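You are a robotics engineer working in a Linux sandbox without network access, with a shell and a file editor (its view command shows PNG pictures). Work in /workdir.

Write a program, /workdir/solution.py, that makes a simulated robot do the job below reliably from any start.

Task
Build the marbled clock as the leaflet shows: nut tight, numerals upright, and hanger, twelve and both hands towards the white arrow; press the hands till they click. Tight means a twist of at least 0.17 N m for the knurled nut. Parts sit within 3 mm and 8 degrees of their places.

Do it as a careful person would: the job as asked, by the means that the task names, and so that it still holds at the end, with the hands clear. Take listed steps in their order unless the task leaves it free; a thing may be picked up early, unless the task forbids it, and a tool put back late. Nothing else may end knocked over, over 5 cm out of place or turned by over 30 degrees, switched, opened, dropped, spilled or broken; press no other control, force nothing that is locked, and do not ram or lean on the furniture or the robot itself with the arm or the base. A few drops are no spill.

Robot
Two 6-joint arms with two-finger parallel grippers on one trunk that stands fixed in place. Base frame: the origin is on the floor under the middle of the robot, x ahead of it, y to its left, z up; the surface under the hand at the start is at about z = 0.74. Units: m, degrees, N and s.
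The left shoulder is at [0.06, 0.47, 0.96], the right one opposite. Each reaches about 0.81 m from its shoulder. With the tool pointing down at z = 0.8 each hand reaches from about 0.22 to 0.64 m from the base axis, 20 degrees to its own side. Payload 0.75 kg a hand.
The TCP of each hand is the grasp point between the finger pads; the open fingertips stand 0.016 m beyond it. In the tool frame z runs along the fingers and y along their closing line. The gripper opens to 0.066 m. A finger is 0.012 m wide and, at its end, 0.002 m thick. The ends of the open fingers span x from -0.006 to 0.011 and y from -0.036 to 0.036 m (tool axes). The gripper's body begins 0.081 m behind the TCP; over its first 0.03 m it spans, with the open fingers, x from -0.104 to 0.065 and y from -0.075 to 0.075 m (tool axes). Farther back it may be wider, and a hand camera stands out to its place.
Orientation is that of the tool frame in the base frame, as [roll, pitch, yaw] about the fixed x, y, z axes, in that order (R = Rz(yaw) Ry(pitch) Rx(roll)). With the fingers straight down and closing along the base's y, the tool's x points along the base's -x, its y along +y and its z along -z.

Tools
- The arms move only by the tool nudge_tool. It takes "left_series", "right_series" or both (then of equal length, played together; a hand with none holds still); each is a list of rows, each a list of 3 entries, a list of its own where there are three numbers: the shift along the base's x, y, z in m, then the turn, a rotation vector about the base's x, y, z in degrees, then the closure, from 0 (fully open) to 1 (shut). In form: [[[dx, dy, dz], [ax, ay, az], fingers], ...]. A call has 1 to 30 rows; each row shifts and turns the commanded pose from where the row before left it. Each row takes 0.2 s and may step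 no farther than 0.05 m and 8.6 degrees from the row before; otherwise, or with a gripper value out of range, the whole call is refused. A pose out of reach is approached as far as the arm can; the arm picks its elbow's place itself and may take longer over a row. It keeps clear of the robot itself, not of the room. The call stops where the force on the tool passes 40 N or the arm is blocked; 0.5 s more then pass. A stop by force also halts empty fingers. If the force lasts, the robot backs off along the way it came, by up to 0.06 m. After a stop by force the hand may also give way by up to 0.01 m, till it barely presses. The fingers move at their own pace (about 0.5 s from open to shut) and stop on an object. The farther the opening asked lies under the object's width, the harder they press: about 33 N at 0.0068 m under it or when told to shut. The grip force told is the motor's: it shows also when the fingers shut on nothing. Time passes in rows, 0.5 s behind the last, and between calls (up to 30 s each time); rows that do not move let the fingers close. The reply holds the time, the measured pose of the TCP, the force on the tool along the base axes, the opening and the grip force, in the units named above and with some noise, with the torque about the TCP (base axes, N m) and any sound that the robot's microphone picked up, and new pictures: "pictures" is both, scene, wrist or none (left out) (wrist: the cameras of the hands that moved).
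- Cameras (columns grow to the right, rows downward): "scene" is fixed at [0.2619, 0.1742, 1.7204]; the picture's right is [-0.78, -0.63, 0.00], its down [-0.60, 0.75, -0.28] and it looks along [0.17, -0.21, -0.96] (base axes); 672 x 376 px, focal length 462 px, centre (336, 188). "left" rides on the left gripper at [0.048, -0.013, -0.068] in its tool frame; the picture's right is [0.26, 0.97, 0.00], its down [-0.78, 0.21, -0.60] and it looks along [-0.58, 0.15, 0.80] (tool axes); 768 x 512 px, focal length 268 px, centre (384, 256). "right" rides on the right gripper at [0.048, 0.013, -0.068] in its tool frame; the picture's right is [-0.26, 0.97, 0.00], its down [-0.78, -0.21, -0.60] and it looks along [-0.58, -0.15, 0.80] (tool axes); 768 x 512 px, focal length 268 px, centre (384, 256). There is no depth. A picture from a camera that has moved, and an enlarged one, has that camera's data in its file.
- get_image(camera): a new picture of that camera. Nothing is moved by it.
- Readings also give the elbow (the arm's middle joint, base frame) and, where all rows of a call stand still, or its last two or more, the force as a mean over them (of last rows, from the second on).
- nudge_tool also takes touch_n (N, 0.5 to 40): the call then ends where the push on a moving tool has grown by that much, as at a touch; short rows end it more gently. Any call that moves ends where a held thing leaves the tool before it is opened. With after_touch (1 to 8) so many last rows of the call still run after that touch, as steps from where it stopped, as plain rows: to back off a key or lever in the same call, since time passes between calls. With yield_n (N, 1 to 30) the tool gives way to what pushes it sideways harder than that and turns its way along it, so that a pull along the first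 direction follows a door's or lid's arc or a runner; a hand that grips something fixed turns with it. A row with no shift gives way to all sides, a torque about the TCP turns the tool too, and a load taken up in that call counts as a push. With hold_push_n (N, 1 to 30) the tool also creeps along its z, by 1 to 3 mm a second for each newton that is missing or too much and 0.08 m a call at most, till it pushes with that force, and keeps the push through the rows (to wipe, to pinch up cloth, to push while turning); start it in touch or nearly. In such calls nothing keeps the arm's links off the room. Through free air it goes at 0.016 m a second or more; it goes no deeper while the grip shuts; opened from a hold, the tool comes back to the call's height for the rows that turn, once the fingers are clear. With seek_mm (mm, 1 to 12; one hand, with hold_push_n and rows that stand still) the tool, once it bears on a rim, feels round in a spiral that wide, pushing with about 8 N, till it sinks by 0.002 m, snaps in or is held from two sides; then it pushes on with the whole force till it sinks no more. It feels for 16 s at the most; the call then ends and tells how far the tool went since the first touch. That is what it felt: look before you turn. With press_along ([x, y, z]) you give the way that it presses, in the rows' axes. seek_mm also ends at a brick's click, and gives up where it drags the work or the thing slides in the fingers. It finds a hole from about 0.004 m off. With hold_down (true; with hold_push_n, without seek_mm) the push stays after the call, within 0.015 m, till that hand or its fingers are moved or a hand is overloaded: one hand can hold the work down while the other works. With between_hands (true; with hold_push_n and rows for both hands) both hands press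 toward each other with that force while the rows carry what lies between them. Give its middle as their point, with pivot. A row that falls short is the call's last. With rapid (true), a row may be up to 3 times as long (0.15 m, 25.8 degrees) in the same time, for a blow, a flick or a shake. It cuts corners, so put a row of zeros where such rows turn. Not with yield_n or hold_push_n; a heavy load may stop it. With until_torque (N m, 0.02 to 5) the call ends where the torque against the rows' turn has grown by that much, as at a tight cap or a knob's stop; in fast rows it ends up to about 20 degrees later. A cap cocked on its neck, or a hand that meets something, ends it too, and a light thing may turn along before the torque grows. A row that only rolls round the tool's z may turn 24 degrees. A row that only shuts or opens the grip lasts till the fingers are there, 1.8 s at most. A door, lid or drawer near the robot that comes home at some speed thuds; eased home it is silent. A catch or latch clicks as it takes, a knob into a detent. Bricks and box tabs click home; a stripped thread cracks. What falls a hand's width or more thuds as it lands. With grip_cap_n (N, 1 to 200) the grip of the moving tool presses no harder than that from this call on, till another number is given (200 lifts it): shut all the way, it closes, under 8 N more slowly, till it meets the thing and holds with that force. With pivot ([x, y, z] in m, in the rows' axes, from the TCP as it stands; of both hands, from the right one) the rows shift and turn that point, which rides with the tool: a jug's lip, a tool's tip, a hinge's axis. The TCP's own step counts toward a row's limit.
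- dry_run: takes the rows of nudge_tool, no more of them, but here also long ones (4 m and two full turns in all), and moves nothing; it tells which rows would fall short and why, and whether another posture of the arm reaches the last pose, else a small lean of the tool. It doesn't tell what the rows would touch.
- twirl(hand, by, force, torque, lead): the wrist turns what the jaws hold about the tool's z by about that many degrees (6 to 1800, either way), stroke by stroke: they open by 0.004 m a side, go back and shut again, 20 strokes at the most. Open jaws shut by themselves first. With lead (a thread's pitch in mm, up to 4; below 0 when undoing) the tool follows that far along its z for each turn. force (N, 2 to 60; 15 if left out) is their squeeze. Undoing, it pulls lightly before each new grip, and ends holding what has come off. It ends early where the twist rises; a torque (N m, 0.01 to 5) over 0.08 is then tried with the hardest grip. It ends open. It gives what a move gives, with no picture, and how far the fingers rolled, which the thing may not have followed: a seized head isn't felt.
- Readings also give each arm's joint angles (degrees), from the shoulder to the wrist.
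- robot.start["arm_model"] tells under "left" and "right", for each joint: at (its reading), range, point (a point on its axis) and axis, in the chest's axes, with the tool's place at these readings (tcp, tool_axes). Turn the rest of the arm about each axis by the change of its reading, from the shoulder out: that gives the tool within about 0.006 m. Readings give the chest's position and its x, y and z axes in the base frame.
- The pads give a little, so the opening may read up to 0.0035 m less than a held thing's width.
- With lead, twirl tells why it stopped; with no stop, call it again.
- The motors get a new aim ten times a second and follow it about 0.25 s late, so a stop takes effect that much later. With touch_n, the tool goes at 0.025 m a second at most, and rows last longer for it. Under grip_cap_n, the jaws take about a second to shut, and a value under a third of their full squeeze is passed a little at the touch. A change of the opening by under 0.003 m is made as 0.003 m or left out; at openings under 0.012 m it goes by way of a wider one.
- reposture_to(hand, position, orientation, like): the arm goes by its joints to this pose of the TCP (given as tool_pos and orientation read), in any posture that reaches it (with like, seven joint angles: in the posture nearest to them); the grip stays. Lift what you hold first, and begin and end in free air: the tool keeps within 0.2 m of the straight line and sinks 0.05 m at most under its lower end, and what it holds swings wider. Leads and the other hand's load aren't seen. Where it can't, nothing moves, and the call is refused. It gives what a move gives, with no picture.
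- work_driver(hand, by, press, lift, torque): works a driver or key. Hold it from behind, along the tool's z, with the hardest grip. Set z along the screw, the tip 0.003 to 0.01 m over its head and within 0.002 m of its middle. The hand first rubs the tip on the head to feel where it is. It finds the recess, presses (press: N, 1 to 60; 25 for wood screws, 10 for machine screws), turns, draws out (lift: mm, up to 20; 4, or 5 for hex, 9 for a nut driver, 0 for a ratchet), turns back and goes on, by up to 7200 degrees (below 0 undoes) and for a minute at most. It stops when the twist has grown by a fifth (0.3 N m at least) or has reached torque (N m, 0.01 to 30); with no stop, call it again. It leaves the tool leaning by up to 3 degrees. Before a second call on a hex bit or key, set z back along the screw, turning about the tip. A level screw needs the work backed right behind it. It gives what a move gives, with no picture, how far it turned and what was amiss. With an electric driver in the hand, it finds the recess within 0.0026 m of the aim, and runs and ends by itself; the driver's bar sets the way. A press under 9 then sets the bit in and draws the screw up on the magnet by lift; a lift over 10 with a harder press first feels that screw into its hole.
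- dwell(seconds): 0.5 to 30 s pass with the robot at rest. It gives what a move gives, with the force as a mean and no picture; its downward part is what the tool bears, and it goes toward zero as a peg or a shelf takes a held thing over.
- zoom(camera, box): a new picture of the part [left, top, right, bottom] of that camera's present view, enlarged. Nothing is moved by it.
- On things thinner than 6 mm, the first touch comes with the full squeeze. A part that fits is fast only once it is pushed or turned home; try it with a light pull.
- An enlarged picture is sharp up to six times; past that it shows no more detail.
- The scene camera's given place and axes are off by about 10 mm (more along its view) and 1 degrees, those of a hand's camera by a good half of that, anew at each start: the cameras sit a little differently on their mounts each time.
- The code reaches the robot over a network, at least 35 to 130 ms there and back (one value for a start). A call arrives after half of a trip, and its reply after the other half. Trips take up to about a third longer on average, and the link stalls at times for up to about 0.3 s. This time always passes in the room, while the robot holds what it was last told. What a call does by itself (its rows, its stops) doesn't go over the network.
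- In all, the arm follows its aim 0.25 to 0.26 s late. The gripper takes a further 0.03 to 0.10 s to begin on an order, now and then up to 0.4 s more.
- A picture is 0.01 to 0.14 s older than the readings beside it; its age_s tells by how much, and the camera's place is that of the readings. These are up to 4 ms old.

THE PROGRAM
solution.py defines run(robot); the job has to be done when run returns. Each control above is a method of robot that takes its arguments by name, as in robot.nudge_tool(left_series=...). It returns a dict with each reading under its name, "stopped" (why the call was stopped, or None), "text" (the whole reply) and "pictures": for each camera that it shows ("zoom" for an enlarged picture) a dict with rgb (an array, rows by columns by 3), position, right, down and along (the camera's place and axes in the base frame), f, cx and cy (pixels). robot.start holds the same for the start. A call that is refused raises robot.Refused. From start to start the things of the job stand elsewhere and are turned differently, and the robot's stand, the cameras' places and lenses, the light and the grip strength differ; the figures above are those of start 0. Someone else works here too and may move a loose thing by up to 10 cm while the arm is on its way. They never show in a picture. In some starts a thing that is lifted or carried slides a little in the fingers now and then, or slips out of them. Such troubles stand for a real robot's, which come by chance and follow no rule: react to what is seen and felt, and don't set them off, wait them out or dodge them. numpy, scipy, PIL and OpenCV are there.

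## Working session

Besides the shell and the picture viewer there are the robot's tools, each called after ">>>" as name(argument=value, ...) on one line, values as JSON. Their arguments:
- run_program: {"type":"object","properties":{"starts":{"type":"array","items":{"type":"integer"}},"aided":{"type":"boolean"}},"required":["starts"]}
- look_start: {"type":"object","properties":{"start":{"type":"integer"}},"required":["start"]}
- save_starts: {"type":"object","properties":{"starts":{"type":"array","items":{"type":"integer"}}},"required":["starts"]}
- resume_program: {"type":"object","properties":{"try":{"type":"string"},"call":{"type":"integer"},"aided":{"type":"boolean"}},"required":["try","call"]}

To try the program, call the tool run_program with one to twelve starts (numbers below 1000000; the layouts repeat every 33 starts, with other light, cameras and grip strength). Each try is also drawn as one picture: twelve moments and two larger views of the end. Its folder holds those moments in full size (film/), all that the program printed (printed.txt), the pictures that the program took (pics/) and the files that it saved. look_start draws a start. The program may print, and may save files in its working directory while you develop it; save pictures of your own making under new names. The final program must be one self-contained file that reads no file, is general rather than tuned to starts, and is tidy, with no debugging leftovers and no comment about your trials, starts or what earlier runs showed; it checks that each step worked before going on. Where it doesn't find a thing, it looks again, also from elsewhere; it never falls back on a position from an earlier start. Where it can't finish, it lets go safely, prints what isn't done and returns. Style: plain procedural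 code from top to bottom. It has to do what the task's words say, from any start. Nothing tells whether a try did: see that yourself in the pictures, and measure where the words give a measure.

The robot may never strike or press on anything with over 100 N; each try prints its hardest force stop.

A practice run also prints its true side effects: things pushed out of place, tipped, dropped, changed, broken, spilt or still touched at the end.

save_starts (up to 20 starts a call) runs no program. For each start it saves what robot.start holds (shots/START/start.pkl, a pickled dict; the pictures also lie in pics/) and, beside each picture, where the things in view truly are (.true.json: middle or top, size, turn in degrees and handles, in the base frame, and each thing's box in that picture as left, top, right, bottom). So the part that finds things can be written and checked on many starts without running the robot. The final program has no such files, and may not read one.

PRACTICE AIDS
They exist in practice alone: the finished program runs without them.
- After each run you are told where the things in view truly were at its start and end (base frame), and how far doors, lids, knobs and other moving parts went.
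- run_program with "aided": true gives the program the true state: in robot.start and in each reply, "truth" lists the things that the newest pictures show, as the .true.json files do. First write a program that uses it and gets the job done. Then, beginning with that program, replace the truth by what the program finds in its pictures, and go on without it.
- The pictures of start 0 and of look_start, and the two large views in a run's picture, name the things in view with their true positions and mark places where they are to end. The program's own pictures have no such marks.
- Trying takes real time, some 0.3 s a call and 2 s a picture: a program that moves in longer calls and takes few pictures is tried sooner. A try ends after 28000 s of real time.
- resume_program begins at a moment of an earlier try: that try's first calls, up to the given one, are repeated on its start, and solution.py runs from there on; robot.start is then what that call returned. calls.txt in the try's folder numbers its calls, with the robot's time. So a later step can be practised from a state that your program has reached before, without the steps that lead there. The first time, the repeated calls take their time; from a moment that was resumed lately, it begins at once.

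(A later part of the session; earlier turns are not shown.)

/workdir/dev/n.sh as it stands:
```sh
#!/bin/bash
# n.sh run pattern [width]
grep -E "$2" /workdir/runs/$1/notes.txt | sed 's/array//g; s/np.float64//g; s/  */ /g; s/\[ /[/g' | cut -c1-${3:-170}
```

```bash
cd /workdir && cat src/p4_models.py src/p5_see.py
```

```text
# ---------------------------------------------------------------- the parts, and what stands in the way

def prism(corners, low, high):
    """A convex body whose outline is mirrored about its x axis."""
    return np.array([[x, side * y, z] for z in (low, high) for x, y in corners for side in (1, -1)], float)


def drum(radius, low, high, count=48, x=0.0, y=0.0):
    return np.vstack([ring(radius, low, count, x, y), ring(radius, high, count, x, y)])


def part(kind, colour, radius, half, bodies, holes=()):
    """A part's origin is the middle of what the fingers take: so wide in radius and so high in half."""
    core = np.array([14.0 if kind == 'plate' else 0, 0, 0])
    skin = np.vstack([body.mean(0) + (body[::max(1, len(body) // 12)] - body.mean(0)) * share
                      for body in (bodies[:1] if kind == 'peg' else bodies) for share in (0.4, 0.85)])
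    return {'kind': kind, 'colour': colour, 'radius': radius, 'half': half, 'bodies': bodies, 'holes': holes,
            'core': core, 'skin': skin}


def peg(colour):
    head = np.vstack([drum(10.5, -4.5, 3.7), ring(9.7, 4.5, 48)])
    stem = np.vstack([prism([(-4, 4), (4, 4)], -10, -4.5), rectangle(-2.5, 2.5, -2.5, 2.5, -11.5)])
    return part('peg', colour, 10.5, 4.5, [head, stem])


def pointer(colour, half, blade, holes):
    tail = [(-16, 3), (-5, 3)]
    return part('pointer', colour, 8.5, half,
                [drum(8.5, -half, half), prism(tail, -half, 2 - half), prism(blade, -half, 2 - half)], holes)


PARTS = {
    'hanger': part('plate', 'steel', 13, 1, [prism([(-13, 9), (-9, 13), (26, 13), (41, 7)], -1, 1)],
                   [(0, 4.6), (33, 3.2)]),
    'washer': part('ring', 'red', 15, 1.5, [drum(15, -1.5, 1.5)], [(0, 4.3)]),
    'nut': part('ring', 'brass', 12.3, 4.5, [drum(12.5, -4.5, 4.5, 12)], [(0, 4.2)]),
    'twelve': peg('red'), 'three': peg('yellow'), 'six': peg('green'), 'nine': peg('orange'),
    'hour': pointer('black', 4, [(5, 3.5), (28, 5), (40, 0)], [(0, 2.7)]),
    'minute': pointer('white', 5.5, [(5, 2.45), (40.6, 3.5), (58, 0)], []),
    'face': part('face', 'blue', FACE_RADIUS, 4, [drum(FACE_RADIUS, -FACE_THICKNESS, 0)]),
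}
PEGS = {'twelve': 0, 'three': -90, 'six': 180, 'nine': 90}   # the bearings of their sockets

FIXTURES = (
    [rectangle(-160, 160, -300, 300, BOARD), rectangle(-45, 45, -45, 45, 765), rectangle(-28, 28, -28, 28, 769),
     ring(4, 794), ring(2.6, SHAFT_TOP), rectangle(6, 34, -284, -123, 762), ring(37, 782, 24, 0, 205),
     rectangle(85, 125, -142, -128, 760), rectangle(98, 112, -207, -193, 760),
     rectangle(-145, 105, -560, -335, 790), rectangle(138, 450, -600, -338, 826), rectangle(-300, 400, 325, 640, 810)]
    + [ring(8, POST_TOP, 12, x, y) for x in (-46.5, 46.5) for y in (-46.5, 46.5)])
MAP_CORNER = np.array([-450, -650])
LEAFLET_LEAN = 0.36


def bodies_at(name, T):
    return [apply(T, body) for body in PARTS[name]['bodies']]


def height_map(without=()):
    """The height of whatever stands on the table, mm by mm."""
    heights = np.full((1300, 1000), TABLE, np.float32)
    bodies = FIXTURES + [body for name, T in WORLD.items() if name not in without for body in bodies_at(name, T)]
    foot, half = STATE['leaflet']
    bodies += [apply(foot, rectangle(LEAFLET_LEAN * h, 250, -half, half, h + 5)) for h in range(0, 265, 5)]
    for body in sorted(bodies, key=lambda body: body[:, 2].max()):
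        paint(heights, body[:, :2] - MAP_CORNER, body[:, 2].max())
    return heights


def widened(heights, radius):
    return cv2.dilate(heights, cv2.getStructuringElement(cv2.MORPH_ELLIPSE, (2 * radius + 1, 2 * radius + 1)))


def height_under(heights, points):
    column, row = np.moveaxis(np.round(points[..., :2] - MAP_CORNER).astype(int), -1, 0)
    return heights[np.clip(row, 0, heights.shape[0] - 1), np.clip(column, 0, heights.shape[1] - 1)]


# ---------------------------------------------------------------- choosing poses of the tool

# Points on the gripper's body: its rail, the block on its back, the camera and the wrist.
GRIPPER = np.array([[x, y, z] for xs, ys, z in (
    ((-28, 4, 36), range(-75, 76, 25), -81), ((-28, 36), (-75, 75), -120), ((-80, -55), (-25, 0, 25), -81),
    ((-104,), (-25, 0, 25), -90), ((-104,), (-25, 25), -125), ((48,), (-22, 22), -62), ((68,), (-22, 22), -75),
    ((-45, 45), (-45, 45), -200)) for x in xs for y in ys], float)


def finger_points(shut, wide):
    """Points on the fingers' ends all the way between two openings, and on their roots."""
    ends = [[x, side * y, 16 - d] for d in (0, 3, 7, 12, 18, 26) for side in (1, -1)
            for x in np.linspace(-1.5 - 0.344 * d, 8.43 + 0.196 * d, 3)
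            for y in (shut / 2 + 1, wide / 2 + 1.59 + 0.449 * d)]
    roots = [(np.minimum(FINGER_ROOT, 42) + [0, wide / 2, 0]) * [1, side, 1] for side in (1, -1)]
    return np.array(ends), np.vstack(roots)


def effort(hand, T):
    """How badly some tool poses suit an arm: stretched it aims poorly; out of its reach this is infinite."""
    q = joints_for(hand, T)
    margin = np.minimum(q - JOINT_LOW, JOINT_HIGH - q)[..., [0, 3, 4, 5]].min(-1)
    elbow = q[..., 2] + min(0, ARM[hand]['x'][8])
    corners = apply(forward(hand, q), np.vstack([GRIPPER, TIP]))
    off_stand = np.maximum(corners[..., 0] - 192, corners[..., 2] - 851).min(-1) > 0
    off_shoulder = norm(corners[..., :2] - SHOULDER[hand][:2]).min(-1) > 190
    cost = (np.maximum(70 - elbow, 0) / 22) ** 2 + (np.maximum(14 - margin, 0) / 10) ** 2
    cost += np.maximum(q[..., 1] - 65, 0) ** 2 / 3
    within = (margin > 3) & (elbow > 30) & (q[..., 2] < 150) & (q[..., 1] > -95) & (q[..., 1] < 69)
    return np.where(within & off_stand & off_shoulder, cost, np.inf)


def viewpoints(point, height, sideways=(0,), hands=tuple(SIDE), heading=None):
    """An arm and its poses, side by side with the fingertips at a height, for looking down at a point."""
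    headings, leans = (a.ravel() for a in np.meshgrid(np.arange(0, 360, 10.0), (20, 30, 40, 50)))
    back = (height - 690) * (0.31 + (leans - 30) / 64)
    T = np.array([shift(*point[:2], height) @ turn(2, headings) @ pinch(vector(-back, y, 0), 0, leans)
                  for y in sideways])
    clear = (apply(T, GRIPPER)[..., 2] - height_under(height_map(), apply(T, GRIPPER))).min(-1) > 30
    choices = []
    for hand in hands:
        cost = np.where(clear, effort(hand, T), np.inf).max(0) + ((leans - 30) / 15) ** 2 + 0.7 * ARM[hand]['parked']
        if heading is None:
            cost += abs(joints_for(hand, T[0]) - ARM[hand]['q']).max(-1) / 150
        else:
            cost += abs(wrap(headings - heading)) / 30
        choices.append((cost.min(), hand, T[:, cost.argmin()]))
    cost, hand, poses = min(choices, key=lambda choice: choice[0])
    return hand, list(poses) if np.isfinite(cost) else []


def calibrate_arm(hand):
    """Finds the camera's seat on the hand, then the arm's errors from a few views of the board."""
    use(hand)
    side = SIDE[hand]

    def visit(x, y, height, heading):
        for T in viewpoints((x, y * side), height, hands=[hand], heading=heading * side)[1]:
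            travel(hand, T)

    for place in ((-50, -100, 900, 0), (100, -100, 880, 40), (-60, -230, 880, -40), (100, 60, 880, 0)):
        visit(*place)
        if calibrate_mount(hand):
            break
    for place in ((-20, -60, 990, 0), (0, -100, 1020, 30), (0, 0, 960, -30)):
        visit(*place)
        view = snap(hand)
        if calibrate(view, rough=True):
            balance_colours(view)
            break
    else:
        return False
    for place in ((0, -40, 900, 90), (30, 0, 860, -20)):
        visit(*place)
        look(hand)
    return True


def zoom_on(hand, points):
    """An enlarged picture of some points, as the hand's camera sees them now."""
    pixels = project(dict(ARM[hand]['lens'], camera=tool(hand) @ ARM[hand]['mount']), points)
    low, high = pixels.min(0), pixels.max(0)
    k = np.clip(((high - low) / [3, 2]).max() * 1.25 + 6, 43, 255)
    middle = np.clip((low + high) / 2, [1.5 * k, k], [768 - 1.5 * k, 512 - k])
    return snap(hand, [int(v) for v in np.r_[middle - [1.5 * k, k], middle + [1.5 * k, k]]])


# ---------------------------------------------------------------- seeing the small parts

# Per colour: the range of its hue (the bearing of its chroma) and its least strength.
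HUES = {'red': (-25, 15, 0.5), 'green': (-135, -108, 0.4), 'yellow': (-102, -62, 0.36), 'orange': (-98, -58, 0.3),
        'brass': (-112, -62, 0.36), 'wood': (-62, -42, 0.33)}
ARROW = np.array([[91, -14, BOARD], [91, 14, BOARD], [121, 0, BOARD]])


def hue_mask(rgb, colour):
    tint = vector(*chroma(rgb))
    low, high, least = HUES[colour]
    mask = (bearing(tint) > low) & (bearing(tint) < high) & (norm(tint) > least)
    return mask | (rgb[..., :2].min(-1) > 250) if colour == 'brass' else mask


def grey_mask(view, rgb, colour):
    """Where a view is grey, and lighter or darker than the board or the table about it."""
    red, blue = chroma(rgb)
    grey = (red > -0.085) & (red < 0.09) & (blue > -0.2) & (blue < 0.16) & (view['hidden'] == 0)
    x, y, _ = np.moveaxis(on_level(view, vector(*np.indices(grey.shape)[::-1]), BOARD), -1, 0)
    on_board = (abs(x) < 159.5) & (abs(y) < 299.5)
    table = ~on_board & grey & (x > -195) & (x < 230) & (abs(y) < 330)
    light, green = rgb[..., 1], on_board & (greenness(rgb) > 0.5)
    board_light = np.percentile(light[green], 70) if green.sum() > 500 else 150
    sigma = 20 * view['f'] / (view['camera'][2, 3] - BOARD) / 8
    around = [cv2.resize(blur(np.float32(a[::8, ::8]), sigma), grey.shape[::-1]) for a in (light * table, table)]
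    table_light = (around[0] + 0.01 * board_light) / (around[1] + 0.008)
    if colour == 'black':
        dark = (rgb.max(-1) < 0.33 * board_light) & (red < 0.15)
        return dark | grey & np.where(on_board, light < board_light, light < 0.6 * table_light)
    least = 0.55 * board_light
    return grey & np.where(on_board, light > least, light > np.minimum(1.1 * table_light, 250))


def colour_mask(view, name):
    """1 where a view has a part's colour, 0 where it hasn't, and a half where that can't be told."""
    rgb, colour = blur(view['rgb'], 0.8), PARTS[name]['colour']
    mask = hue_mask(rgb, colour) if colour in HUES else grey_mask(view, rgb, colour)
    unknown = view['hidden'].copy()
    if colour in ('white', 'steel', 'brass') and not view['held']:
        paint(unknown, project(view, ARROW))
    mask = ndimage.binary_fill_holes(mask & (unknown == 0))
    return np.where(unknown > 0, 0.5, mask).astype(np.float32)


def pixels_per_mm(view, point):
    return view['f'] / apply(inverse(view['camera']), point)[2]


def face_rims(name, eye):
    """The edges of the flat side that a part turns to an eye, which is given in the part's frame."""
    part = PARTS[name]
    z = np.sign(eye[2]) * part['half']
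    rims = [round_rim(radius, z, 16, x, hole=True) for x, radius in part['holes']]
    if part['kind'] != 'plate':
        rims.append(round_rim(part['radius'] - (0.8 if part['kind'] == 'peg' and z > 0 else 0), z, 48))
    return np.vstack(rims) if abs(eye[2]) > 0.3 * norm(eye) else np.zeros((0, 6))


def part_edges(view, name, T, reach, mask=None):
    """Finds a part's edges within so many mm of a pose: by its outline in a mask, or else all of them by contrast.

    Gives the points in the part's frame, the edges' pixels, their normals and which were found.
    """
    camera, bodies = inverse(T) @ view['camera'], PARTS[name]['bodies']
    scale = pixels_per_mm(view, T[:3, 3])
    points, normals = outline(view, bodies, camera, scale)
    if PARTS[name]['kind'] == 'peg':
        points, normals = points[points[:, 2] > -4.51], normals[points[:, 2] > -4.51]
    rims = face_rims(name, camera[:3, 3])
    if mask is None and len(rims):
        points, normals = np.vstack([points, rims[:, :3]]), np.vstack([normals, rim_normals(view, rims, camera)])
    pixels = project(view, points, camera)
    seen = sample(view['hidden'] if mask is None else np.uint8(mask == 0.5), pixels[None], 1)[0] == 0
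    if seen.sum() < 8:
        return points[:0], pixels[:0], normals[:0], seen[:0]
    edges, found = search_edges(view, pixels[seen], normals[seen], max(reach * scale, 1.5), mask)
    return points[seen], edges, normals[seen], found


def fit_part(name, views, guess, spread, reaches, masks=None, axes=np.eye(4), start=None):
    """Lays a part's edges over those in some views. Gives its pose and the share of edges that agree.

    The spread tells how far the guess may be off along and about the axes.
    """
    prior = np.diag(1 / np.asarray(spread, float) ** 2)
    about = frame(axes[:3, :3], guess[:3, 3])
    rest = inverse(about) @ guess
    v = np.zeros(6) if start is None else untwist(inverse(about) @ start @ inverse(rest))
    scales = [pixels_per_mm(view, guess[:3, 3]) for view in views]
    if min(scales) < 0:
        return guess, 0.0
    for reach in reaches:
        matches = [part_edges(view, name, about @ twist(v) @ rest, reach, mask)
                   for view, mask in zip(views, masks or [None] * len(views))]

        def misfit(v):
            T = about @ twist(v) @ rest
            return np.concatenate([((project(view, apply(T, points)) - edges) * normals).sum(1)[found] / scale
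                                   for view, scale, (points, edges, normals, found) in zip(views, scales, matches)])

        v, _ = solve_pose(misfit, v, prior, reach / 3, 2)
    count = sum(len(match[0]) for match in matches)
    return about @ twist(v) @ rest, (abs(misfit(v)) < reaches[-1] / 2).sum() / max(count, 30 * len(views))


def gap_under(name, T, heights):
    """How far a part is from resting on what is under it; on the clock that can't be told."""
    if norm(T[:2, 3]) < (FACE_RADIUS if STATE['face_on'] else 30):
        return 0.0
    points = np.vstack(bodies_at(name, T) + [T[:3, 3] - [0, 0, PARTS[name]['half']]])
    return (points[:, 2] - height_under(heights, points)).min()


def attitudes(name):
    """Ways in which a part might lie, each with all its turns about the vertical that must be told apart."""
    kind, yaws = PARTS[name]['kind'], turn(2, np.arange(0, 360, 4.0))
    if kind == 'plate':
        return [yaws]
    if kind == 'pointer':
        return [yaws @ turn(1, 8 * abs(np.sin(np.radians(roll)))) @ turn(0, roll) for roll in range(0, 360, 45)]
    return [turn(2, [yaw]) @ turn(1, tilt) for tilt, step in ((0, 360), (22, 60), (43, 30), (66, 30), (88, 24))
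            for yaw in range(0, 360, step)]


def stem_evidence(views, T):
    """From -1 to 1: whether a peg's stem shows where this pose puts it in sight."""
    votes = []
    for view in views:
        eye = apply(inverse(T), view['camera'][:3, 3])
        colours = sample(view['rgb'], project(view, apply(T, rectangle(-2, 2, -2, 2, -10)))[None])
        votes.append((2 * hue_mask(colours, 'wood').mean() - 1) * (eye[2] < 0.3 * norm(eye)))
    return np.mean(votes)


def squared(T):
    """The pose made level or upright, where it is nearly so."""
    axis = np.cross(T[:3, 2], [0, 0, 1]) + 1e-9
    excess = (slope(T[:3, 2]) + 45) % 90 - 45
    return frame((twist(np.r_[0, 0, 0, axis / norm(axis) * excess * (abs(excess) < 13)]) @ T)[:3, :3], T[:3, 3])


def search_part(name, views, around):
    """Finds how a part lies near a place, in views from two sides. Gives its pose and a score, 0 if it isn't there."""
    part, heights = PARTS[name], height_map(set(WORLD) - {'face'})
    masks = [colour_mask(view, name) for view in views]
    coarse, fine = ([blur(mask, sigma * pixels_per_mm(view, around)) for view, mask in zip(views, masks)]
                    for sigma in (0.5 * part['radius'], 1.0))

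    def cover(images, points):
        return sum(sample(image, project(view, points)) for view, image in zip(views, images))

    steps = np.arange(-26, 27, 1.0)
    grid = around * [1, 1, 0] + vector(steps[:, None, None], steps[:, None], np.arange(742, 805, 1.0))
    core = grid.reshape(-1, 3)[cover(coarse, grid).argmax()]
    places = shift(*(core + 3 * np.array(list(itertools.product((0, -1, 1), repeat=3)))).T)
    skin = part['skin']
    rough = []
    for turns in attitudes(name):
        guesses = (places[:, None] @ turns @ shift(*-part['core'])).reshape(-1, 4, 4)
        guess = guesses[cover(fine, apply(guesses, skin)).mean(-1).argmax()]
        rough.append(fit_part(name, views, guess, [6, 6, 6, 2, 2, 4], (4, 2.5, 1.5), masks))
    tries = []
    for T, outline_share in rough[:1] + sorted(rough[1:], key=lambda fit: -fit[1])[:7]:
        for T in [T, T @ turn(0, 180)] if part['kind'] == 'peg' else [T]:
            T, share = fit_part(name, views, T, [2, 2, 2, 6, 6, 6], (1.5, 1.0, 0.7, 0.5))
            stem = stem_evidence(views, T) if part['kind'] == 'peg' else 0
            afloat = max(abs(gap_under(name, T, heights)) - 2, 0)
            tries.append((share + 0.5 * outline_share + 0.2 * stem - 0.03 * afloat, share, outline_share, T))
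    score, share, outline_share, T = max(tries, key=lambda entry: entry[0])
    square, square_share = fit_part(name, views, squared(T), [2, 2, 2, 0.1, 0.1, 6], (1.5, 1.0, 0.7, 0.5))
    if square_share > share - 0.1:
        T = square
    gap = gap_under(name, T, heights)
    T = raised(T, -gap * (abs(gap) < 4))
    note('search', name, T[:3, 3], 'tilt', slope(T[:3, 2]), 'outline', outline_share, 'share', share, 'gap', gap, square_share, score)  #DEV
    return T, score * (score > 0.75 and share > 0.4 and outline_share > 0.5)


# The pegs' numerals in cells of 0.5 mm; the middle of the head lies under the ninth row.
NUMERALS = dict(zip(PEGS, zip(*(row.split() for row in """
......++.........+++++.... .....++++..... .....++++..... .....+++......
....####+.......#######+.. ...########... ....######+... ...+######+...
..+######......#########+. ..##########.. ...########+.. ..#########...
.+#######.....####+.+####. .+###...+###.. ..####..+###.. ..###+..####..
.###+####.....###+...+###. .+##+....###+. ..###....++... .+###....###..
.++..####.....+++....+###. .........###.. .+##+......... .###+....###+.
.....####............####. ........+###.. .###+..++..... .###+....+###.
.....####...........+###+. .....++####... .###+#####+... .####....####.
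.....####..........+####.. .....####+.... .##########+.. .+###+..+####.
.....####.........+####... .....######... .####+..+###.. ..###########.
.....####........+####.... ........+###.. .###+....###+. ...######+###.
.....####.......#####..... .........+##+. .###+....+##+. ....++++.+##+.
.....####......+###+...... ..++.....+###. .+##+....+##+. .........###+.
.....####.....+###+....... .###+....####. .+###....###+. ..+++....###..
.....####.....####+++++++. .+###+..+###+. ..###+..+###.. ..###+..###+..
.###########+.###########+ ..##########.. ..+########+.. ..#########...
.###########+.###########+ ...+#######... ...+######+... ...#######....
.+++++++++++..+++++++++++. .....++++..... ......+++..... .....+++......
.......................... .............. .............. ..............
.......................... .............. .............. ..............
.......................... .............. +++++++++++++. +++++++++++++.
.......................... .............. ############## ##############
.......................... .............. ############## ##############
""".strip().splitlines()))))


def read_numeral(name, views, T):
    """Turns a peg's pose about its axis until its x points up the numeral. Gives that and how well it matches."""
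    cells = np.array([['.+#'.index(c) for c in row.center(36, '.')] for row in NUMERALS[name]], np.float32)
    ink = blur(np.pad(cells, ((9, 4), (0, 0))), 0.7)
    steps = 8.75 - 0.5 * np.arange(36)
    points = vector(steps[:, None], steps, 4.5)
    inside = norm(points[..., :2]) < 8.8
    ink, points = ink[inside] - ink[inside].mean(), points[inside]
    views = [view for view in views if slope(apply(inverse(T), view['camera'][:3, 3]) - [0, 0, 4.5]) < 68]
    images = [blur(view['rgb'][..., 1], 0.3 * pixels_per_mm(view, T[:3, 3])) for view in views]

    def match(turns):
        best = []
        for view, image in zip(views, images):
            poses = T @ shift(*np.indices((5, 5)).reshape(2, -1, 1) * 0.4 - 0.8, 0) @ turn(2, turns)
            seen = sample(image, project(view, apply(poses, points)))
            seen -= seen.mean(-1, keepdims=True)
            best.append(abs(seen @ ink / (norm(seen) * norm(ink) + 1e-6)).max(0))
        return np.mean(best, 0)

    if not views:
        return T, 0.0
    turns = np.arange(0, 360, 6.0)
    turns = turns[match(turns).argmax()] + np.arange(-5, 5.1, 0.5)
    scores = match(turns)
    return T @ turn(2, turns[scores.argmax()]), scores.max()
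```

```bash
cd /workdir && cat src/p6_face.py src/p7_find.py src/p8_plan.py
```

```text
# ---------------------------------------------------------------- seeing the face

FACE_DETAIL = np.vstack([SOCKET_RIMS, round_rim(SOCKET_HALF, 0, 16, hole=True)])


def marbled(view):
    """Where a view is blue, with the white veins filled in."""
    size = int(3 * view['f'] / (view['camera'][2, 3] - FACE_TOP)) + 1
    return ~grown(~grown(blueness(blur(view['rgb'], 0.8)) > 0.5, size), size)


def covered(view):
    """Where a view shows the shaft or a small part whose place is known."""
    poses = {name: T for name, T in WORLD.items() if name != 'face'}
    if view['held'] not in (None, 'face'):
        poses[view['held']] = tool(view['hand']) @ ARM[view['hand']]['grip']
    mask = np.zeros(view['hidden'].shape, np.uint8)
    for body in [body for name, T in poses.items() for body in bodies_at(name, T)] + [drum(4.5, 769, SHAFT_TOP)]:
        if body[:, 2].max() > FACE_TOP or not STATE['face_on']:
            paint(mask, project(view, body))
    return grown(mask, 4)


def fit_face(view, guess, spread, any_turn=False):
    """Finds the pose of the face's upper side near a guess; None if it isn't there."""
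    view = dict(view, hidden=view['hidden'] | covered(view))
    prior = np.diag(1 / np.asarray(spread, float) ** 2)
    scale = view['f'] / (view['camera'][2, 3] - guess[2, 3])
    steps = np.arange(-110, 111, 4.0)
    X = vector(steps[:, None], steps, 0)
    disc = (norm(X) < FACE_RADIUS).astype(np.float32)
    v = match_regions(marbled(view), view['hidden'] == 0, lambda v: project(view, apply(guess @ twist(v), X)),
                      lambda sigma, v: blur(disc, sigma / scale / 4), np.zeros(6), prior, (12, 6, 3))
    light = np.clip((view['rgb'][..., 2] - 40) / 60, 0, 1)
    for reach in (8, 5, 3, 2):
        if reach == 5:
            turns = turn(2, np.arange(-45, 45, 0.5) if any_turn else np.arange(-8, 8.1, 0.5))
            pixels = project(view, apply(guess @ twist(v) @ turns, ring(SOCKET_RADIUS, 0, 4)))
            shade = blur(np.maximum(light, view['hidden']), 2 * scale)
            best = turns[(sample(shade, pixels, 1).sum(1) + 0.3 * abs(turns[:, 1, 0])).argmin()]
            guess, v = guess @ best, untwist(inverse(best) @ twist(v) @ best)
        T = guess @ twist(v)
        found = [rim_edges(view, moved_rims(rims, T), view['camera'], reach, image)
                 for rims, image in ((FACE_RIM, None), (FACE_DETAIL, light))[:1 + (reach < 8)]]
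        points, edges, normals = (np.vstack(both) for both in zip(*found))
        points = apply(inverse(T), points)

        def misfit(v):
            return ((project(view, apply(guess @ twist(v), points)) - edges) * normals).sum(1)

        v, _ = solve_pose(misfit, v, prior, reach / 5)
    good, inner = abs(misfit(v)) < 0.8, norm(points) < 75
    note('face', untwist(guess @ twist(v)), (good & ~inner).sum(), (~inner).sum(), (good & inner).sum(), inner.sum())  #DEV
    return guess @ twist(v) if (good & ~inner).sum() > 20 and (good & inner).sum() >= 6 * any_turn else None


# ---------------------------------------------------------------- finding the parts on the table

TINTS = {'yellow': -88, 'orange': -73, 'brass': -84}
TWINS = {'three': 'nine', 'nine': 'three'}
SURVEYS = (([(x, y) for y in (-160, 130) for x in (-110, 110)[::1 if y < 0 else -1]], 940, 0),
           ([(x, y) for x in (-130, 20, 170) for y in (-250, -90, 70, 230)], 880, 60),
           ([(x, y) for x in (150, 0, -150) for y in (200, 0, -200)], 900, -70))


def tint_doubt(name, colours):
    """How far the hue of some pixels is from that of a part which has others of like colour."""
    if PARTS[name]['colour'] not in TINTS:
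        return 0.0
    return abs(bearing(np.median(vector(*chroma(colours)), axis=0)) - TINTS[PARTS[name]['colour']]) / 15


def spots_in(view, name):
    """Places where a view of the table has a patch of a part's colour, each with a doubt that it is that part."""
    part = PARTS[name]
    if name == 'face':
        mask = marbled(view)
    else:
        mask = (colour_mask(view, name) > 0.7) & ~covered(view)
    depth = cv2.distanceTransform(mask.astype(np.uint8), cv2.DIST_L2, 3)
    labels, count = ndimage.label(~grown(~grown(mask, 2), 2) if part['kind'] == 'pointer' else depth > 1.2)
    spots = []
    for k, box in enumerate(ndimage.find_objects(labels)):
        rows, columns = np.nonzero(labels[box] == k + 1)
        rows, columns = rows + box[0].start, columns + box[1].start
        if depth[rows, columns].max() < 3:
            continue
        x, y, _ = on_level(view, [columns.mean(), rows.mean()], BOARD)
        on_face = STATE['face_on'] and np.hypot(x, y) < FACE_RADIUS + 10
        level = 786 if name == 'face' or on_face else 757 if abs(x) < 165 and abs(y) < 305 else 747
        points = on_level(view, np.c_[columns, rows], level)
        middle = points[depth[rows, columns].argmax()] if part['kind'] == 'pointer' else points.mean(0)
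        size = sorted(cv2.minAreaRect(np.float32(points[:, :2]))[1], reverse=True)
        doubt = abs(np.log((np.array(size) + 1) / (np.ptp(np.vstack(part['bodies']), axis=0)[:2] + 1))) @ [3, 1.5]
        doubt += tint_doubt(name, view['rgb'][rows, columns]) + (abs(middle[:2]).max() < 45 or on_face)
        doubt += max(-185 - middle[0], middle[0] - 235, abs(middle[1]) - 305, 0) / 10
        spots.append((doubt, middle))
    return spots


def place_leaflet(views):
    """Finds the line on which the leaflet's slanting front stands, and where along it the leaflet is."""
    edges = [np.minimum(norm(vector(*np.gradient(blur(view['rgb'].mean(-1), 1)))), 5) - 2.5 for view in views]

    def evidence(feet, ys):
        pixels = [project(view, apply(feet, vector(0, ys, 0))) for view in views]
        seen = [sample(view['hidden'], p, 1) == 0 for view, p in zip(views, pixels)]
        return sum(sample(np.float32(image), p) * s for image, p, s in zip(edges, pixels, seen)) / (sum(seen) + 0.1)

    feet = (shift(np.arange(175, 250, 1.0), 0, TABLE)[:, None] @ turn(2, np.arange(-10, 10.1, 0.5))).reshape(-1, 4, 4)
    scores = evidence(feet, np.arange(-110, 111, 3)).mean(1)
    foot = feet[scores.argmax()]
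    along = evidence(foot @ shift(np.arange(-5, 4), 0, 0), np.arange(-370, 371)).max(0)
    middle = np.convolve(along, np.ones(421), 'valid').argmax() - 160
    note('leaflet', untwist(foot @ shift(-3, middle, 0)), scores.max(), 0)  #DEV
    if scores.max() > 1.2:
        STATE['leaflet'] = foot @ shift(-3, middle, 0), 222


def views_of(point, height, sideways=(0,), heading=None, radius=None):
    """Goes and looks at a point of the table; with a radius, the views are enlarged to so much about it."""
    hand, poses = viewpoints(point, height, sideways, heading=heading)
    views = []
    for T in poses:
        use(hand)
        ARM[hand]['asked'] = WIDEST
        travel(hand, T)
        view = look(hand)
        views.append(view if radius is None else zoom_on(hand, point + ring(radius, 0)))
    return views


def inspect_face(around):
    """Looks at the face from near by and enters its pose."""
    for heading in (None, 90, -90):
        for view in views_of(around, 900, heading=heading):
            spots = [middle for doubt, middle in spots_in(view, 'face') if doubt < 2 and norm(middle - around) < 70]
            guess = shift(*(spots[0] if spots else around))
            for spread in ([15, 15, 15, 8, 8, 3], [3, 3, 3, 3, 3, 2]):
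                guess = None if guess is None else fit_face(view, guess, spread, any_turn=True)
            if guess is not None:
                WORLD['face'] = guess @ turn(2, -90 * round(bearing(guess[:3, 0]) / 90))
                return


def inspect(name, around):
    """Looks closely at a place from two sides and enters the part there, or a missing one of like colour."""
    WORLD.pop(name, None)
    if name == 'face':
        return inspect_face(around)
    DEV['tag'] = 'inspect_' + name  #DEV
    views = views_of(around, 850, (-50, 50), radius={'plate': 45, 'pointer': 55}.get(PARTS[name]['kind'], 28))
    if len(views) < 2:
        return
    alike = [other for other in PARTS if PARTS[other]['colour'] in TINTS and other not in WORLD]
    fits = []
    for other in alike if name in alike else [name]:
        T, score = search_part(other, views, around)
        colours = sample(views[0]['rgb'], project(views[0], apply(T, PARTS[other]['skin']))[None])[0]
        fits.append((score > 0, score - 0.1 * tint_doubt(other, colours), other, T))
    there, score, name, T = max(fits, key=lambda fit: fit[:2])
    if not there or any(norm(T[:3, 3] - known[:3, 3]) < 4 for other, known in WORLD.items() if other != 'face'):
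        return
    if name in PEGS:
        T, match = read_numeral(name, views, T)
        if name in TWINS and read_numeral(TWINS[name], views, T)[1] > max(match + 0.04, 0.85):
            if TWINS[name] in WORLD:
                WORLD[name] = WORLD[TWINS[name]]
            name, T = TWINS[name], read_numeral(TWINS[name], views, T)[0]
    WORLD[name] = T


def find(names, near=None):
    """Looks for parts about a place, then all over the table, then again from other sides."""
    for places, height, heading in (() if near is None else (([near], 920, None),)) + SURVEYS:
        DEV['tag'] = 'survey'  #DEV
        views = [view for place in places
                 for view in views_of(place, height, (0,) if len(places) > 1 else (-45, 45), heading)]
        if not WORLD:
            place_leaflet(views)
        for name in names:
            tried = []
            while name not in WORLD and len(tried) < 4:
                spots = [spot for view in views for spot in spots_in(view, name)
                         if spot[0] < (2.5 if len(places) == 1 else 4) and all(norm(spot[1] - p) > 20 for p in tried)]
                if not spots:
                    break
                tried.append(min(spots, key=lambda spot: spot[0])[1])
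                note('try', name, tried[-1], min(spot[0] for spot in spots))  #DEV
                inspect(name, tried[-1])
        if all(name in WORLD for name in names):
            return True
    return False


# ---------------------------------------------------------------- planning how to take and put a part

REGRASP = 6.0   # the cost of setting a part down and taking it anew
TOPPLING = turn(1, 70)
SEAT_HEIGHT = {'hanger': 770.0, 'washer': 772.5, 'face': FACE_TOP, 'nut': 792.0, 'hour': 798.0, 'minute': 808.5}


def widths(name):
    """How wide a part is where the fingers take it, and how far they open for that."""
    return (13.8, 19.2) if name == 'face' else (2 * PARTS[name]['radius'], 2 * PARTS[name]['radius'] + 11)


def grasps(name):
    """The ways of taking a part, as poses of the tool in the part's frame, and their costs."""
    part = PARTS[name]
    if name == 'face':   # by the web between a socket and the rim, with a corner of one fingertip in the socket
        socket, side, lean = (a.ravel() for a in np.meshgrid(np.arange(0, 360, 90), (90, -90), (-35, 25, 35, 45)))
        return (turn(2, socket) @ shift(73.1, 0, -3.5) @ pinch((0, 0, 0), side, lean) @ shift(5 * np.sign(lean), 0, 0),
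                2.0 * (abs(lean) != 35))
    heading, lean = (a.ravel() for a in np.meshgrid(np.arange(0, 360, 10.0), np.arange(-175, 180, 10.0)))
    askew, rise = abs(np.sin(np.radians(heading))), 5 * np.sin(np.radians(lean))
    lowest, cost = np.full(len(lean), min(1.2 - part['half'], -2.5)), np.zeros(len(lean))
    if part['kind'] == 'plate':
        cost[askew > 0.1] = np.inf
    if part['kind'] == 'pointer':   # along the blade, the fingers must stay over it
        lowest[askew > 0.55] = 3.7 - part['half']
        cost = np.where((askew > 0.2) & (abs(lean) > 60), np.inf, askew + 4.0 * (askew > 0.55))
    point = vector(rise + 0.5 * part['core'][0] * np.cos(np.radians(heading)), 0,
                   (lowest + abs(rise)) * np.where(abs(lean) < 90, 1, -1))
    possible = np.isfinite(cost)
    return (turn(2, heading) @ pinch(point, 0, lean))[possible], cost[possible]


def crooked_grasps(name):
    """Level pinches round a part as it happens to lie, good only for fetching it to where there is room."""
    part, P = PARTS[name], WORLD[name]
    heading, lean, up = (a.ravel() for a in np.meshgrid(np.arange(0, 360, 5.0), np.arange(-55, 56, 5.0), np.arange(0, 8, 1.5)))
    x, y, z = apply(P, part['core'] / 2)
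    rise, lowest = 5 * np.sin(np.radians(lean)), z - 3.3 + up
    G = inverse(P) @ shift(x, y, 0) @ turn(2, heading) @ pinch(vector(rise, 0, lowest + abs(rise)), 0, lean)
    along, across = abs(G[:, 0, 1]), np.sin(2 * np.radians(slope(G[:, :3, 1]))) ** 2
    flat = part['kind'] in ('plate', 'pointer')
    possible = (lowest < bodies_at(name, P)[0][:, 2].max() - min(3.5, 2 * part['half'])) & (flat * along < 0.55)
    return G[possible], (8 * across + 8 * flat * along ** 2 + up / 1.5)[possible]


def seats(name):
    """The poses in which a part may be let go on the clock."""
    face = WORLD['face'] if STATE['face_on'] else shift(0, 0, FACE_TOP)
    if name in PEGS:
        return (face @ shift(*apply(turn(2, PEGS[name]), [SOCKET_RADIUS, 0, 4.5])))[None]
    seat = shift(*face[:2, 3], SEAT_HEIGHT[name])
    if PARTS[name]['kind'] == 'ring':
        return (seat @ turn(2, np.arange(0, 360, 10.0))[:, None] @ turn(0, [0, 180])).reshape(-1, 4, 4)
    return seat[None]


def room_for(name):
    """The heights of all but one part, widened by three margins."""
    heights = height_map([name])
    return [widened(heights, radius) for radius in (3, 7, 14)]


def pair_costs(name, poses, G, room, give=0.0):
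    """For both arms, every pose of a part and every grasp: how awkward that is; infinite if it can't be done."""
    up = poses[:, 2, :3]
    i, j = np.nonzero((up @ G[:, :3, 2].T < -0.3) & (abs(up @ G[:, :3, 1].T) < 0.17 + give / 20))
    T = poses[i] @ G[j]
    ends, roots = finger_points(*widths(name))

    def gap(points, heights):
        X = apply(T, points)
        return (X[..., 2] - height_under(heights, X)).min(-1) + give

    least = -2.2 if PARTS[name]['half'] < 2 else 0.2   # thin parts are taken with the fingertips on the ground
    body = gap(GRIPPER, room[2])
    clear = (gap(ends, room[0]) > least) & (gap(roots, room[1]) > 3) & (body > 5)
    i, j, T, body = i[clear], j[clear], T[clear], body[clear]
    lean = 90 - slope(T[:, :3, 0])
    cost = ((lean - 20) / 30) ** 2 + (T[:, 2, 1] / 0.12) ** 2 + 2.0 * (gap(ends, room[1]) < least) + (body < 12)
    costs = np.full((2, len(poses), len(G)), np.inf)
    for k, hand in enumerate(SIDE):
        costs[k, i, j] = cost + effort(hand, T) if len(T) else 0
    return costs


def attitudes_on_the_way(name):
    """How a part may be set down: as it lies now, upright, on its side if it is a peg to be turned over,
    and on the point of its blade, from where it topples upright, if it is a hand to be turned over."""
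    kind, tilt = PARTS[name]['kind'], slope(WORLD[name][:3, 2])
    turns = [frame(WORLD[name][:3, :3]) if tilt > 15 else np.eye(4)] + [np.eye(4)] * int(tilt > 15)
    if kind == 'ring':
        turns.append(turn(0, 180))
    if kind == 'peg' and tilt > 100:
        turns += list(turn(1, 90) @ turn(2, np.arange(0, 360, 20.0)))
    if kind == 'pointer' and tilt > 110:
        turns.append(TOPPLING)
    return np.array(turns)


def stages(name, turns, room):
    """Poses for setting a part down on the board in some attitudes, clear of the clock and of all else."""
    spots = vector(np.arange(-120, 121, 30)[:, None], np.arange(-255, 256, 30), BOARD).reshape(-1, 3)
    spots = spots[(norm(spots[:, :2]) > 125) & (height_under(widened(room[2], 14), spots) <= BOARD)]
    spots = spots[::len(spots) // 12 + 1][:12 * (name != 'face')]
    corners = np.vstack(PARTS[name]['bodies'])
    turns = shift(0, 0, 6 * toppling(name, turns) - apply(turns, corners)[..., 2].min(-1)) @ turns
    poses = shift(*spots.T)[:, None, None] @ turn(2, np.arange(0, 360, 45.0))[:, None] @ turns
    X = apply(poses, np.vstack([corners[::3], PARTS[name]['skin']]))
    free = (height_under(room[2], X) <= BOARD) & (norm(X[..., :2]) > 95) & (abs(X[..., :2]) < [155, 295]).all(-1)
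    return poses[free.all(-1)]


def toppling(name, poses):
    return (PARTS[name]['kind'] == 'pointer') & (norm(poses[..., 2, :3] - TOPPLING[2, :3]) < 1e-6)


def first_grasp(name, G, rest, room, doubt):
    """The arm and the grasp for which taking a part and the rest of its way cost least; None if there is none."""
    total = pair_costs(name, WORLD[name][None], G, room)[:, 0] + rest + doubt * STATE['random'].random(rest.shape)
    total += [[0.7 * ARM[hand]['parked']] for hand in SIDE]
    k, j = np.unravel_index(total.argmin(), total.shape)
    note('plan', name, list(SIDE)[k], 'total', total[k, j], 'rest', rest[k, j], 'lean', 90 - slope((WORLD[name] @ G[j])[:3, 0]), 'G', untwist(G[j])[:3], G[j][:3, 1])  #DEV
    return (list(SIDE)[k], G[j]) if np.isfinite(total[k, j]) else (None, None)


def plan(name, aside, doubt):
    """Begins the cheapest way of a part to its seat, or else aside; the doubt varies the choice.

    Gives the arm, the grasp, whether that is a true one, the poses for setting the part down on the way,
    and what the rest of the way costs from each of them.
    """
    G, preference = grasps(name)
    room = room_for(name)
    turns = attitudes_on_the_way(name)
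    S = stages(name, turns, room)
    direct = pair_costs(name, seats(name), G, room).min(1)
    table = pair_costs(name, S, G, room)
    rest = direct
    for _ in range(3):
        onward = REGRASP + (table + (rest + preference)[:, None]).min((0, 2), initial=60)
        onward[toppling(name, S)] = onward.min(initial=60) + 4
        staged = (table + onward[:, None]).min(1, initial=np.inf)
        rest = np.minimum(direct, staged)
    hand, grasp = first_grasp(name, G, (staged if aside else rest) + preference, room, doubt)
    if hand is not None or name == 'face':
        return hand, grasp, True, S, onward
    same = norm(S[:, 2, :3] - turns[0, 2, :3]) < 1e-6
    G, preference = crooked_grasps(name)
    rest = (pair_costs(name, S[same][::3], G, room) + onward[same][::3, None]).min(1, initial=np.inf)
    return *first_grasp(name, G, rest + preference, room, doubt), False, S[same], onward[same]


def best_target(hand, name, poses, onward=0.0):
    """Of some poses for the held part, the one that suits its grip best, and the cost."""
    costs = pair_costs(name, poses, inverse(ARM[hand]['grip'])[None], room_for(name), 3.0)
    costs = costs[list(SIDE).index(hand), :, 0] + onward
    return (poses[costs.argmin()], costs.min()) if len(poses) else (None, np.inf)
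```

```bash
cd /workdir && dev/n.sh 027_start12 'STEP|check |CHECKPOINT|targets|search' 200 | tail -50
```

```text
 321.6 targets face direct 0.24 staged inf True
 341.6 STEP face True
 341.6 CHECKPOINT face call 207
 366.9 targets nut direct 0.04 staged 6.09 True
 396.1 check nut [-0.45 0.53 0.63 -0. 0.32 -9.31] share 0.94 match 1.0 offsets [-0.47 -0.26]
 396.1 STEP nut True
 396.1 CHECKPOINT nut call 246
 756.8 check nut [-0.77 -0.34 -5.16 -0.36 -0.26 8.01] share 0.83 match 1.0 offsets [-0.15 -0.31]
 756.8 STEP tight True
 756.8 CHECKPOINT tight call 568
 774.6 targets twelve direct 0.27 staged 6.73 True
 809.8 check twelve [0.28 0.19 0.47 0.61 -0.16 0.26] share 0.87 match 0.99 offsets [-0. 0.1]
 809.8 STEP twelve True
 809.8 CHECKPOINT twelve call 605
 824.3 targets three direct 0.04 staged 6.09 True
 848.7 check three [-1.18 -0.75 0.42 0.42 0.06 -1.72] share 0.89 match 0.98 offsets [0.07 0.34]
 848.7 STEP three True
 848.7 CHECKPOINT three call 636
 864.3 targets six direct 0.02 staged 6.08 True
 887.2 search six [-120.31 -164.81 763.5 ] tilt 0.0 outline 1.0 share 0.66 gap 0.19 0.67 1.16
 904.8 targets six direct 0.03 staged 6.08 False
 922.3 search six [-119.37 -164.49 763.5 ] tilt 0.01 outline 1.0 share 0.65 gap 0.19 0.64 1.15
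 942.0 targets six direct 0.03 staged 6.08 False
 959.3 search six [-120.81 -165.64 763.5 ] tilt 0.0 outline 1.0 share 0.7 gap 0.3 0.66 1.2
 976.5 targets six direct 0.03 staged 6.08 False
 990.6 search six [-121.31 -165.87 763.5 ] tilt 0.0 outline 1.0 share 0.69 gap 0.39 0.68 1.19
1010.5 targets six direct 0.06 staged 6.08 False
1030.3 search six [-118.36 -166.14 763.5 ] tilt 0.0 outline 1.0 share 0.67 gap 0.22 0.67 1.17
1048.3 targets six direct 0.03 staged 6.08 True
1112.4 check six [-0.25 -1.87 0.73 0.54 0.19 0.55] share 0.88 match 0.99 offsets [0.14 -0.55]
1112.4 STEP six True
1112.4 CHECKPOINT six call 856
1136.3 targets nine direct 0.03 staged 6.08 False
1153.8 search nine [-117.47 41.44 763.5 ] tilt 0.01 outline 1.0 share 0.79 gap 1.29 0.81 1.29
1169.1 targets nine direct 0.03 staged 6.08 False
1183.0 search nine [-121.13 43.79 763.5 ] tilt 0.01 outline 1.0 share 0.8 gap 0.71 0.8 1.3
1200.4 targets nine direct 0.03 staged 6.08 False
1214.3 search nine [-120.73 42.25 763.5 ] tilt 0.01 outline 1.0 share 0.76 gap 0.36 0.76 1.26
1243.5 targets nine direct 0.03 staged 6.08 False
1268.8 search nine [-121.23 43.35 763.5 ] tilt 0.01 outline 1.0 share 0.77 gap 0.3 0.77 1.27
1289.4 targets nine direct 0.03 staged 6.08 False
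1314.7 search nine [-119.66 43.88 763.5 ] tilt 0.01 outline 1.0 share 0.75 gap 0.01 0.75 1.25
1333.0 targets nine direct 0.09 staged 6.08 False
1361.1 search nine [-121.11 42.09 763.5 ] tilt 0.0 outline 1.0 share 0.73 gap 0.46 0.72 1.23
1379.3 targets nine direct 0.03 staged 6.08 False
1393.6 search nine [-120.3 41.94 763.5 ] tilt 0.01 outline 1.0 share 0.74 gap 0.11 0.74 1.24
1422.2 targets nine direct 0.15 staged 6.09 True
1470.3 check nine [-1.4 0.17 -0.02 0.52 -0.42 -178.87] share 0.23 match 0.42 offsets [0. 0.25]
1476.3 search nine [1. 62.68 787.15] tilt 0.02 outline 1.0 share 0.83 gap 0.0 0.8 1.33
1476.3 STEP nine False
```

```bash
cd /workdir && dev/n.sh 027_start12 'held (six|nine|three)|again (six|nine)|picked (six|nine)|pic .*held_(six|nine)' 200 | tail -60; echo; dev/n.sh 027_start3 'held (six|nine|three)|check |STEP' 200 | tail -40
```

```text
 946.8 pic 147 right held_six
 965.6 again six [0.04 0.19 -0.52 -0.08 0.27 -0.13] 1.0 0.61
 973.5 picked six miss [0.21 -0.08 0.16] opening 19.6 q [44.56 25.46 117.2 18.32 27.83 122.63]
 976.5 pic 154 right held_six
 976.5 held six [-0.05 -0.02 1.59 -0.16 0.09 0.65] outline 1.0 share 0.65 match 0.87 opening 19.4
 977.9 pic 155 right held_six
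 997.0 again six [0.1 0.11 0.47 -0.44 0.11 -0.04] 1.0 0.75
1007.4 picked six miss [0.19 0.44 0.68] opening 19.4 q [42.13 31.44 104.89 16.26 48.07 68.36]
1010.5 pic 162 right held_six
1010.5 held six [0.01 -0.57 0.16 -0.19 0.23 0.49] outline 1.0 share 0.83 match 0.88 opening 19.4
1015.1 pic 163 right held_six
1036.0 again six [0.18 0.22 -0.38 -0.26 0.41 -0.17] 1.0 0.55
1045.2 picked six miss [0.75 0.9 0.43] opening 19.4 q [37.99 27.12 118.15 42.2 31.71 82.05]
1048.3 pic 170 right held_six
1048.3 held six [-0.02 -0.09 1.21 0.25 -0.09 -1.25] outline 1.0 share 0.63 match 0.94 opening 19.4
1053.1 pic 172 right held_six
1053.1 held six [0. 0.1 1.44 -0.22 0.07 1.91] outline 0.97 share 0.91 match 0.92 opening 19.4
1124.1 again nine [-0.22 0.27 0.52 -0.18 0.18 -0.14] 1.0 0.92
1133.2 picked nine miss [-0.2 1.04 -0.64] opening 19.6 q [65.35 42.28 82.96 -17.65 58. -65.27]
1136.3 pic 179 left held_nine
1136.3 held nine [1.07 0.04 1.4 -1.04 0.58 -0.24] outline 0.98 share 0.83 match 0.68 opening 19.6
1140.6 pic 180 left held_nine
1159.4 again nine [-0.05 -0.14 0.61 -0.02 0.27 -0.07] 1.0 0.88
1166.0 picked nine miss [-0.25 -0.02 0.58] opening 19.8 q [62.56 38.34 90.83 -15.81 39.38 -124.89]
1169.1 pic 187 left held_nine
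1169.1 held nine [-0.11 0.12 0.83 -1.34 0.73 -2.11] outline 0.98 share 0.8 match 0.6 opening 19.8
1170.4 pic 188 left held_nine
1189.0 again nine [-0.32 0.12 0.48 0.01 0.24 0.15] 1.0 0.92
1197.4 picked nine miss [0.73 0.47 -0. ] opening 19.4 q [62.59 37.32 92.79 -15.37 37.78 -128.03]
1200.4 pic 195 left held_nine
1200.4 held nine [0.12 -0.02 2.35 -0.25 -0.27 -1.79] outline 1.0 share 0.88 match 0.59 opening 19.4
1201.9 pic 196 left held_nine
1234.6 again nine [-0.21 0.01 0.08 0.21 0.17 0.04] 1.0 0.76
1240.5 picked nine miss [0.49 0.23 -0.43] opening 19.6 q [56.71 36.06 95.33 7.07 33.71 159.55]
1243.5 pic 203 left held_nine
1243.5 held nine [-0.03 0.38 1.24 0.61 1.52 -0.57] outline 1.0 share 0.79 match 0.9 opening 19.6
1255.3 pic 204 left held_nine
1276.2 again nine [0.2 0.28 0.49 -0.1 -0.12 0.23] 1.0 0.74
1286.3 picked nine miss [0.07 2.44 -2.83] opening 19.4 q [68.16 51.11 67.28 -24.51 72.28 -55.63]
1289.4 pic 211 left held_nine
1289.4 held nine [0.93 0.1 0.7 -0.06 0.2 -0.99] outline 0.89 share 0.87 match 0.85 opening 19.4
1300.9 pic 212 left held_nine
1320.4 again nine [0.46 0.28 -0.42 -0.28 0.24 0.01] 1.0 0.6
1329.8 picked nine miss [-1.17 -0.37 -1.88] opening 19.6 q [52.08 40.11 87.15 18.1 47.16 104.8 ]
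1333.0 pic 219 left held_nine
1333.0 held nine [-0.47 -0.16 1.54 -0.52 0.31 -1.25] outline 0.98 share 0.81 match 0.9 opening 19.6
1347.9 pic 220 left held_nine
1367.1 again nine [-0.18 -0.06 0.83 -0.1 0.2 -0. ] 1.0 0.91
1376.3 picked nine miss [1.11 0.14 -1.04] opening 19.6 q [64.43 39.79 87.54 -19.01 45.93 -103.68]
1379.3 pic 227 left held_nine
1379.3 held nine [0.6 -0.04 -0.16 -0.98 0.42 -0.37] outline 1.0 share 0.79 match 0.56 opening 19.6
1380.7 pic 228 left held_nine
1410.6 again nine [-0.51 0.75 -0.55 0.36 0.04 -0.03] 1.0 0.62
1419.1 picked nine miss [0.79 0.76 0.78] opening 19.6 q [52.86 39.85 88.19 17.55 45.06 110.49]
1422.2 pic 235 left held_nine
1422.2 held nine [0.12 0.26 1.22 -0.14 0.39 -0.82] outline 0.98 share 0.8 match 0.91 opening 19.6
1426.3 pic 237 left held_nine
1426.3 held nine [0.01 0. -0. 0.35 -0.14 0.1 ] outline 0.98 share 0.85 match 0.93 opening 19.6
1450.7 pic 238 left held_nine
1450.7 held nine [-0.02 0.02 0.05 0.19 0.1 -0.48] outline 1.0 share 0.82 match 0.92 opening 19.6

1159.6 held three [-0.44 0.01 -1.79 0.52 0.97 0.25] outline 1.0 share 0.78 match 0.87 opening 19.5
1218.2 held three [-0.2 0.97 -0.94 -2.68 -0.5 -0.81] outline 1.0 share 0.74 match 0.91 opening 19.5
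1221.7 held three [0.08 0.3 1.75 1.87 0.56 0.16] outline 1.0 share 0.93 match 0.9 opening 19.5
1225.5 held three [-0.14 0.15 -0.5 3.61 0.81 -0.05] outline 1.0 share 0.76 match 0.9 opening 19.5
1254.0 held three [-0.14 0.58 -1.42 -0.63 0.12 0.81] outline 1.0 share 0.73 match 0.94 opening 19.5
1257.6 held three [0.15 0.29 1.75 0.55 0.19 -0.13] outline 1.0 share 0.89 match 0.93 opening 19.5
1284.9 held three [-0.01 -0. 0.07 -0.11 0.1 -0.1 ] outline 1.0 share 0.89 match 0.93 opening 19.5
1308.8 check three [1.01 -0.2 0.6 -0.97 0.02 -1.83] share 0.83 match 0.99 offsets [0.16 0.68]
1308.8 STEP three True
1331.2 held six [0.01 -0.04 0.86 0.15 -0.21 -1.76] outline 0.98 share 0.87 match 0.83 opening 19.5
1366.7 held six [-0.58 -0.67 -0.68 -1.04 1.14 3.12] outline 0.98 share 0.55 match 0.91 opening 19.2
1382.7 held six [0.04 0.51 -0.83 -0.92 1.14 -2.24] outline 0.95 share 0.77 match 0.88 opening 19.2
1398.8 held six [0.04 0.07 -0.63 0.56 -0.75 -0.59] outline 1.0 share 0.6 match 0.93 opening 19.5
1429.2 held six [-0.76 -0.32 -0.35 1.56 -2.3 -0.72] outline 0.98 share 0.61 match 0.92 opening 19.5
1445.2 held six [-0.16 -0.14 1.43 -1.02 1.83 -0.76] outline 0.98 share 0.89 match 0.7 opening 19.5
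1449.8 held six [-0.64 -0.14 -0.51 -0.53 1.03 -1.93] outline 1.0 share 0.68 match 0.71 opening 19.5
1479.1 held six [-0.12 0.11 0.1 0.16 -0.33 -0.43] outline 1.0 share 0.73 match 0.79 opening 19.5
1523.8 held six [-0.1 -0.16 -0.07 1.69 -1.61 0.25] outline 0.98 share 0.71 match 0.9 opening 19.2
1540.6 held six [-0.16 -0.09 0.87 -1.37 1.82 -0.56] outline 1.0 share 0.91 match 0.72 opening 19.2
1559.6 held six [-0.18 -0.24 -1.36 -0.79 1.3 1.44] outline 1.0 share 0.47 match 0.88 opening 19.2
1586.4 held six [-0.29 -0.19 -1.64 -2.78 3.65 2.24] outline 0.98 share 0.47 match 0.92 opening 19.5
1604.4 held six [0.04 0.32 0.45 1.2 -1.35 -0.69] outline 0.98 share 0.76 match 0.91 opening 19.5
1628.8 check six [-0.1 -0.26 0.27 0.25 -0.41 2.1 ] share 0.88 match 0.99 offsets [-0.33 0. ]
1628.8 STEP six True
1645.0 held nine [-0.1 -0.06 0.5 0.54 0.3 -0.7 ] outline 1.0 share 0.77 match 0.72 opening 19.5
1693.2 held nine [-0.64 -0.4 -0.96 -0.38 2.23 -0.2 ] outline 0.95 share 0.76 match 0.93 opening 19.5
1710.5 held nine [-0.36 0.16 2.07 0.08 -1.32 -0.82] outline 0.98 share 0.95 match 0.8 opening 19.5
1715.0 held nine [-0.23 0.18 1.8 0.27 -2.47 -0.12] outline 0.98 share 0.78 match 0.79 opening 19.5
1744.3 held nine [1.15 0.46 1.38 -0.57 1.02 0.5 ] outline 1.0 share 0.92 match 0.84 opening 19.5
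1773.2 held nine [1. -0.19 0.41 -1.37 0.63 -0.84] outline 1.0 share 0.83 match 0.59 opening 19.5
1806.6 held nine [-0.3 0.04 1.07 -0.17 -0.41 0.32] outline 1.0 share 0.86 match 0.57 opening 19.5
1850.7 held nine [0.47 0.58 0.8 -0.25 -0.2 -2.32] outline 1.0 share 0.78 match 0.91 opening 19.5
1855.6 held nine [0. 0.01 0.03 0.03 -0.47 -0.38] outline 1.0 share 0.84 match 0.87 opening 19.5
1860.5 held nine [-0.03 0.01 -0.03 -0.06 -0.28 -0.66] outline 1.0 share 0.81 match 0.77 opening 19.5
1891.5 held nine [0. 0.58 -1.88 2.69 -0.99 -1.26] outline 1.0 share 0.76 match 0.9 opening 19.5
1921.5 held nine [-0.08 0.65 -1.35 -3.05 0.13 0.47] outline 1.0 share 0.73 match 0.93 opening 19.5
1925.8 held nine [0.08 0.34 1.68 3.19 0.16 -0.91] outline 1.0 share 0.89 match 0.94 opening 19.5
1943.7 held nine [0.08 -0.17 -0.3 -2.5 -0.13 0.24] outline 1.0 share 0.78 match 0.94 opening 19.5
1959.3 check nine [-0.2 0.22 3.28 0.22 -0.86 -171.51] share 0.2 match 0.32 offsets [-0.06 0.15]
1964.8 STEP nine False
```

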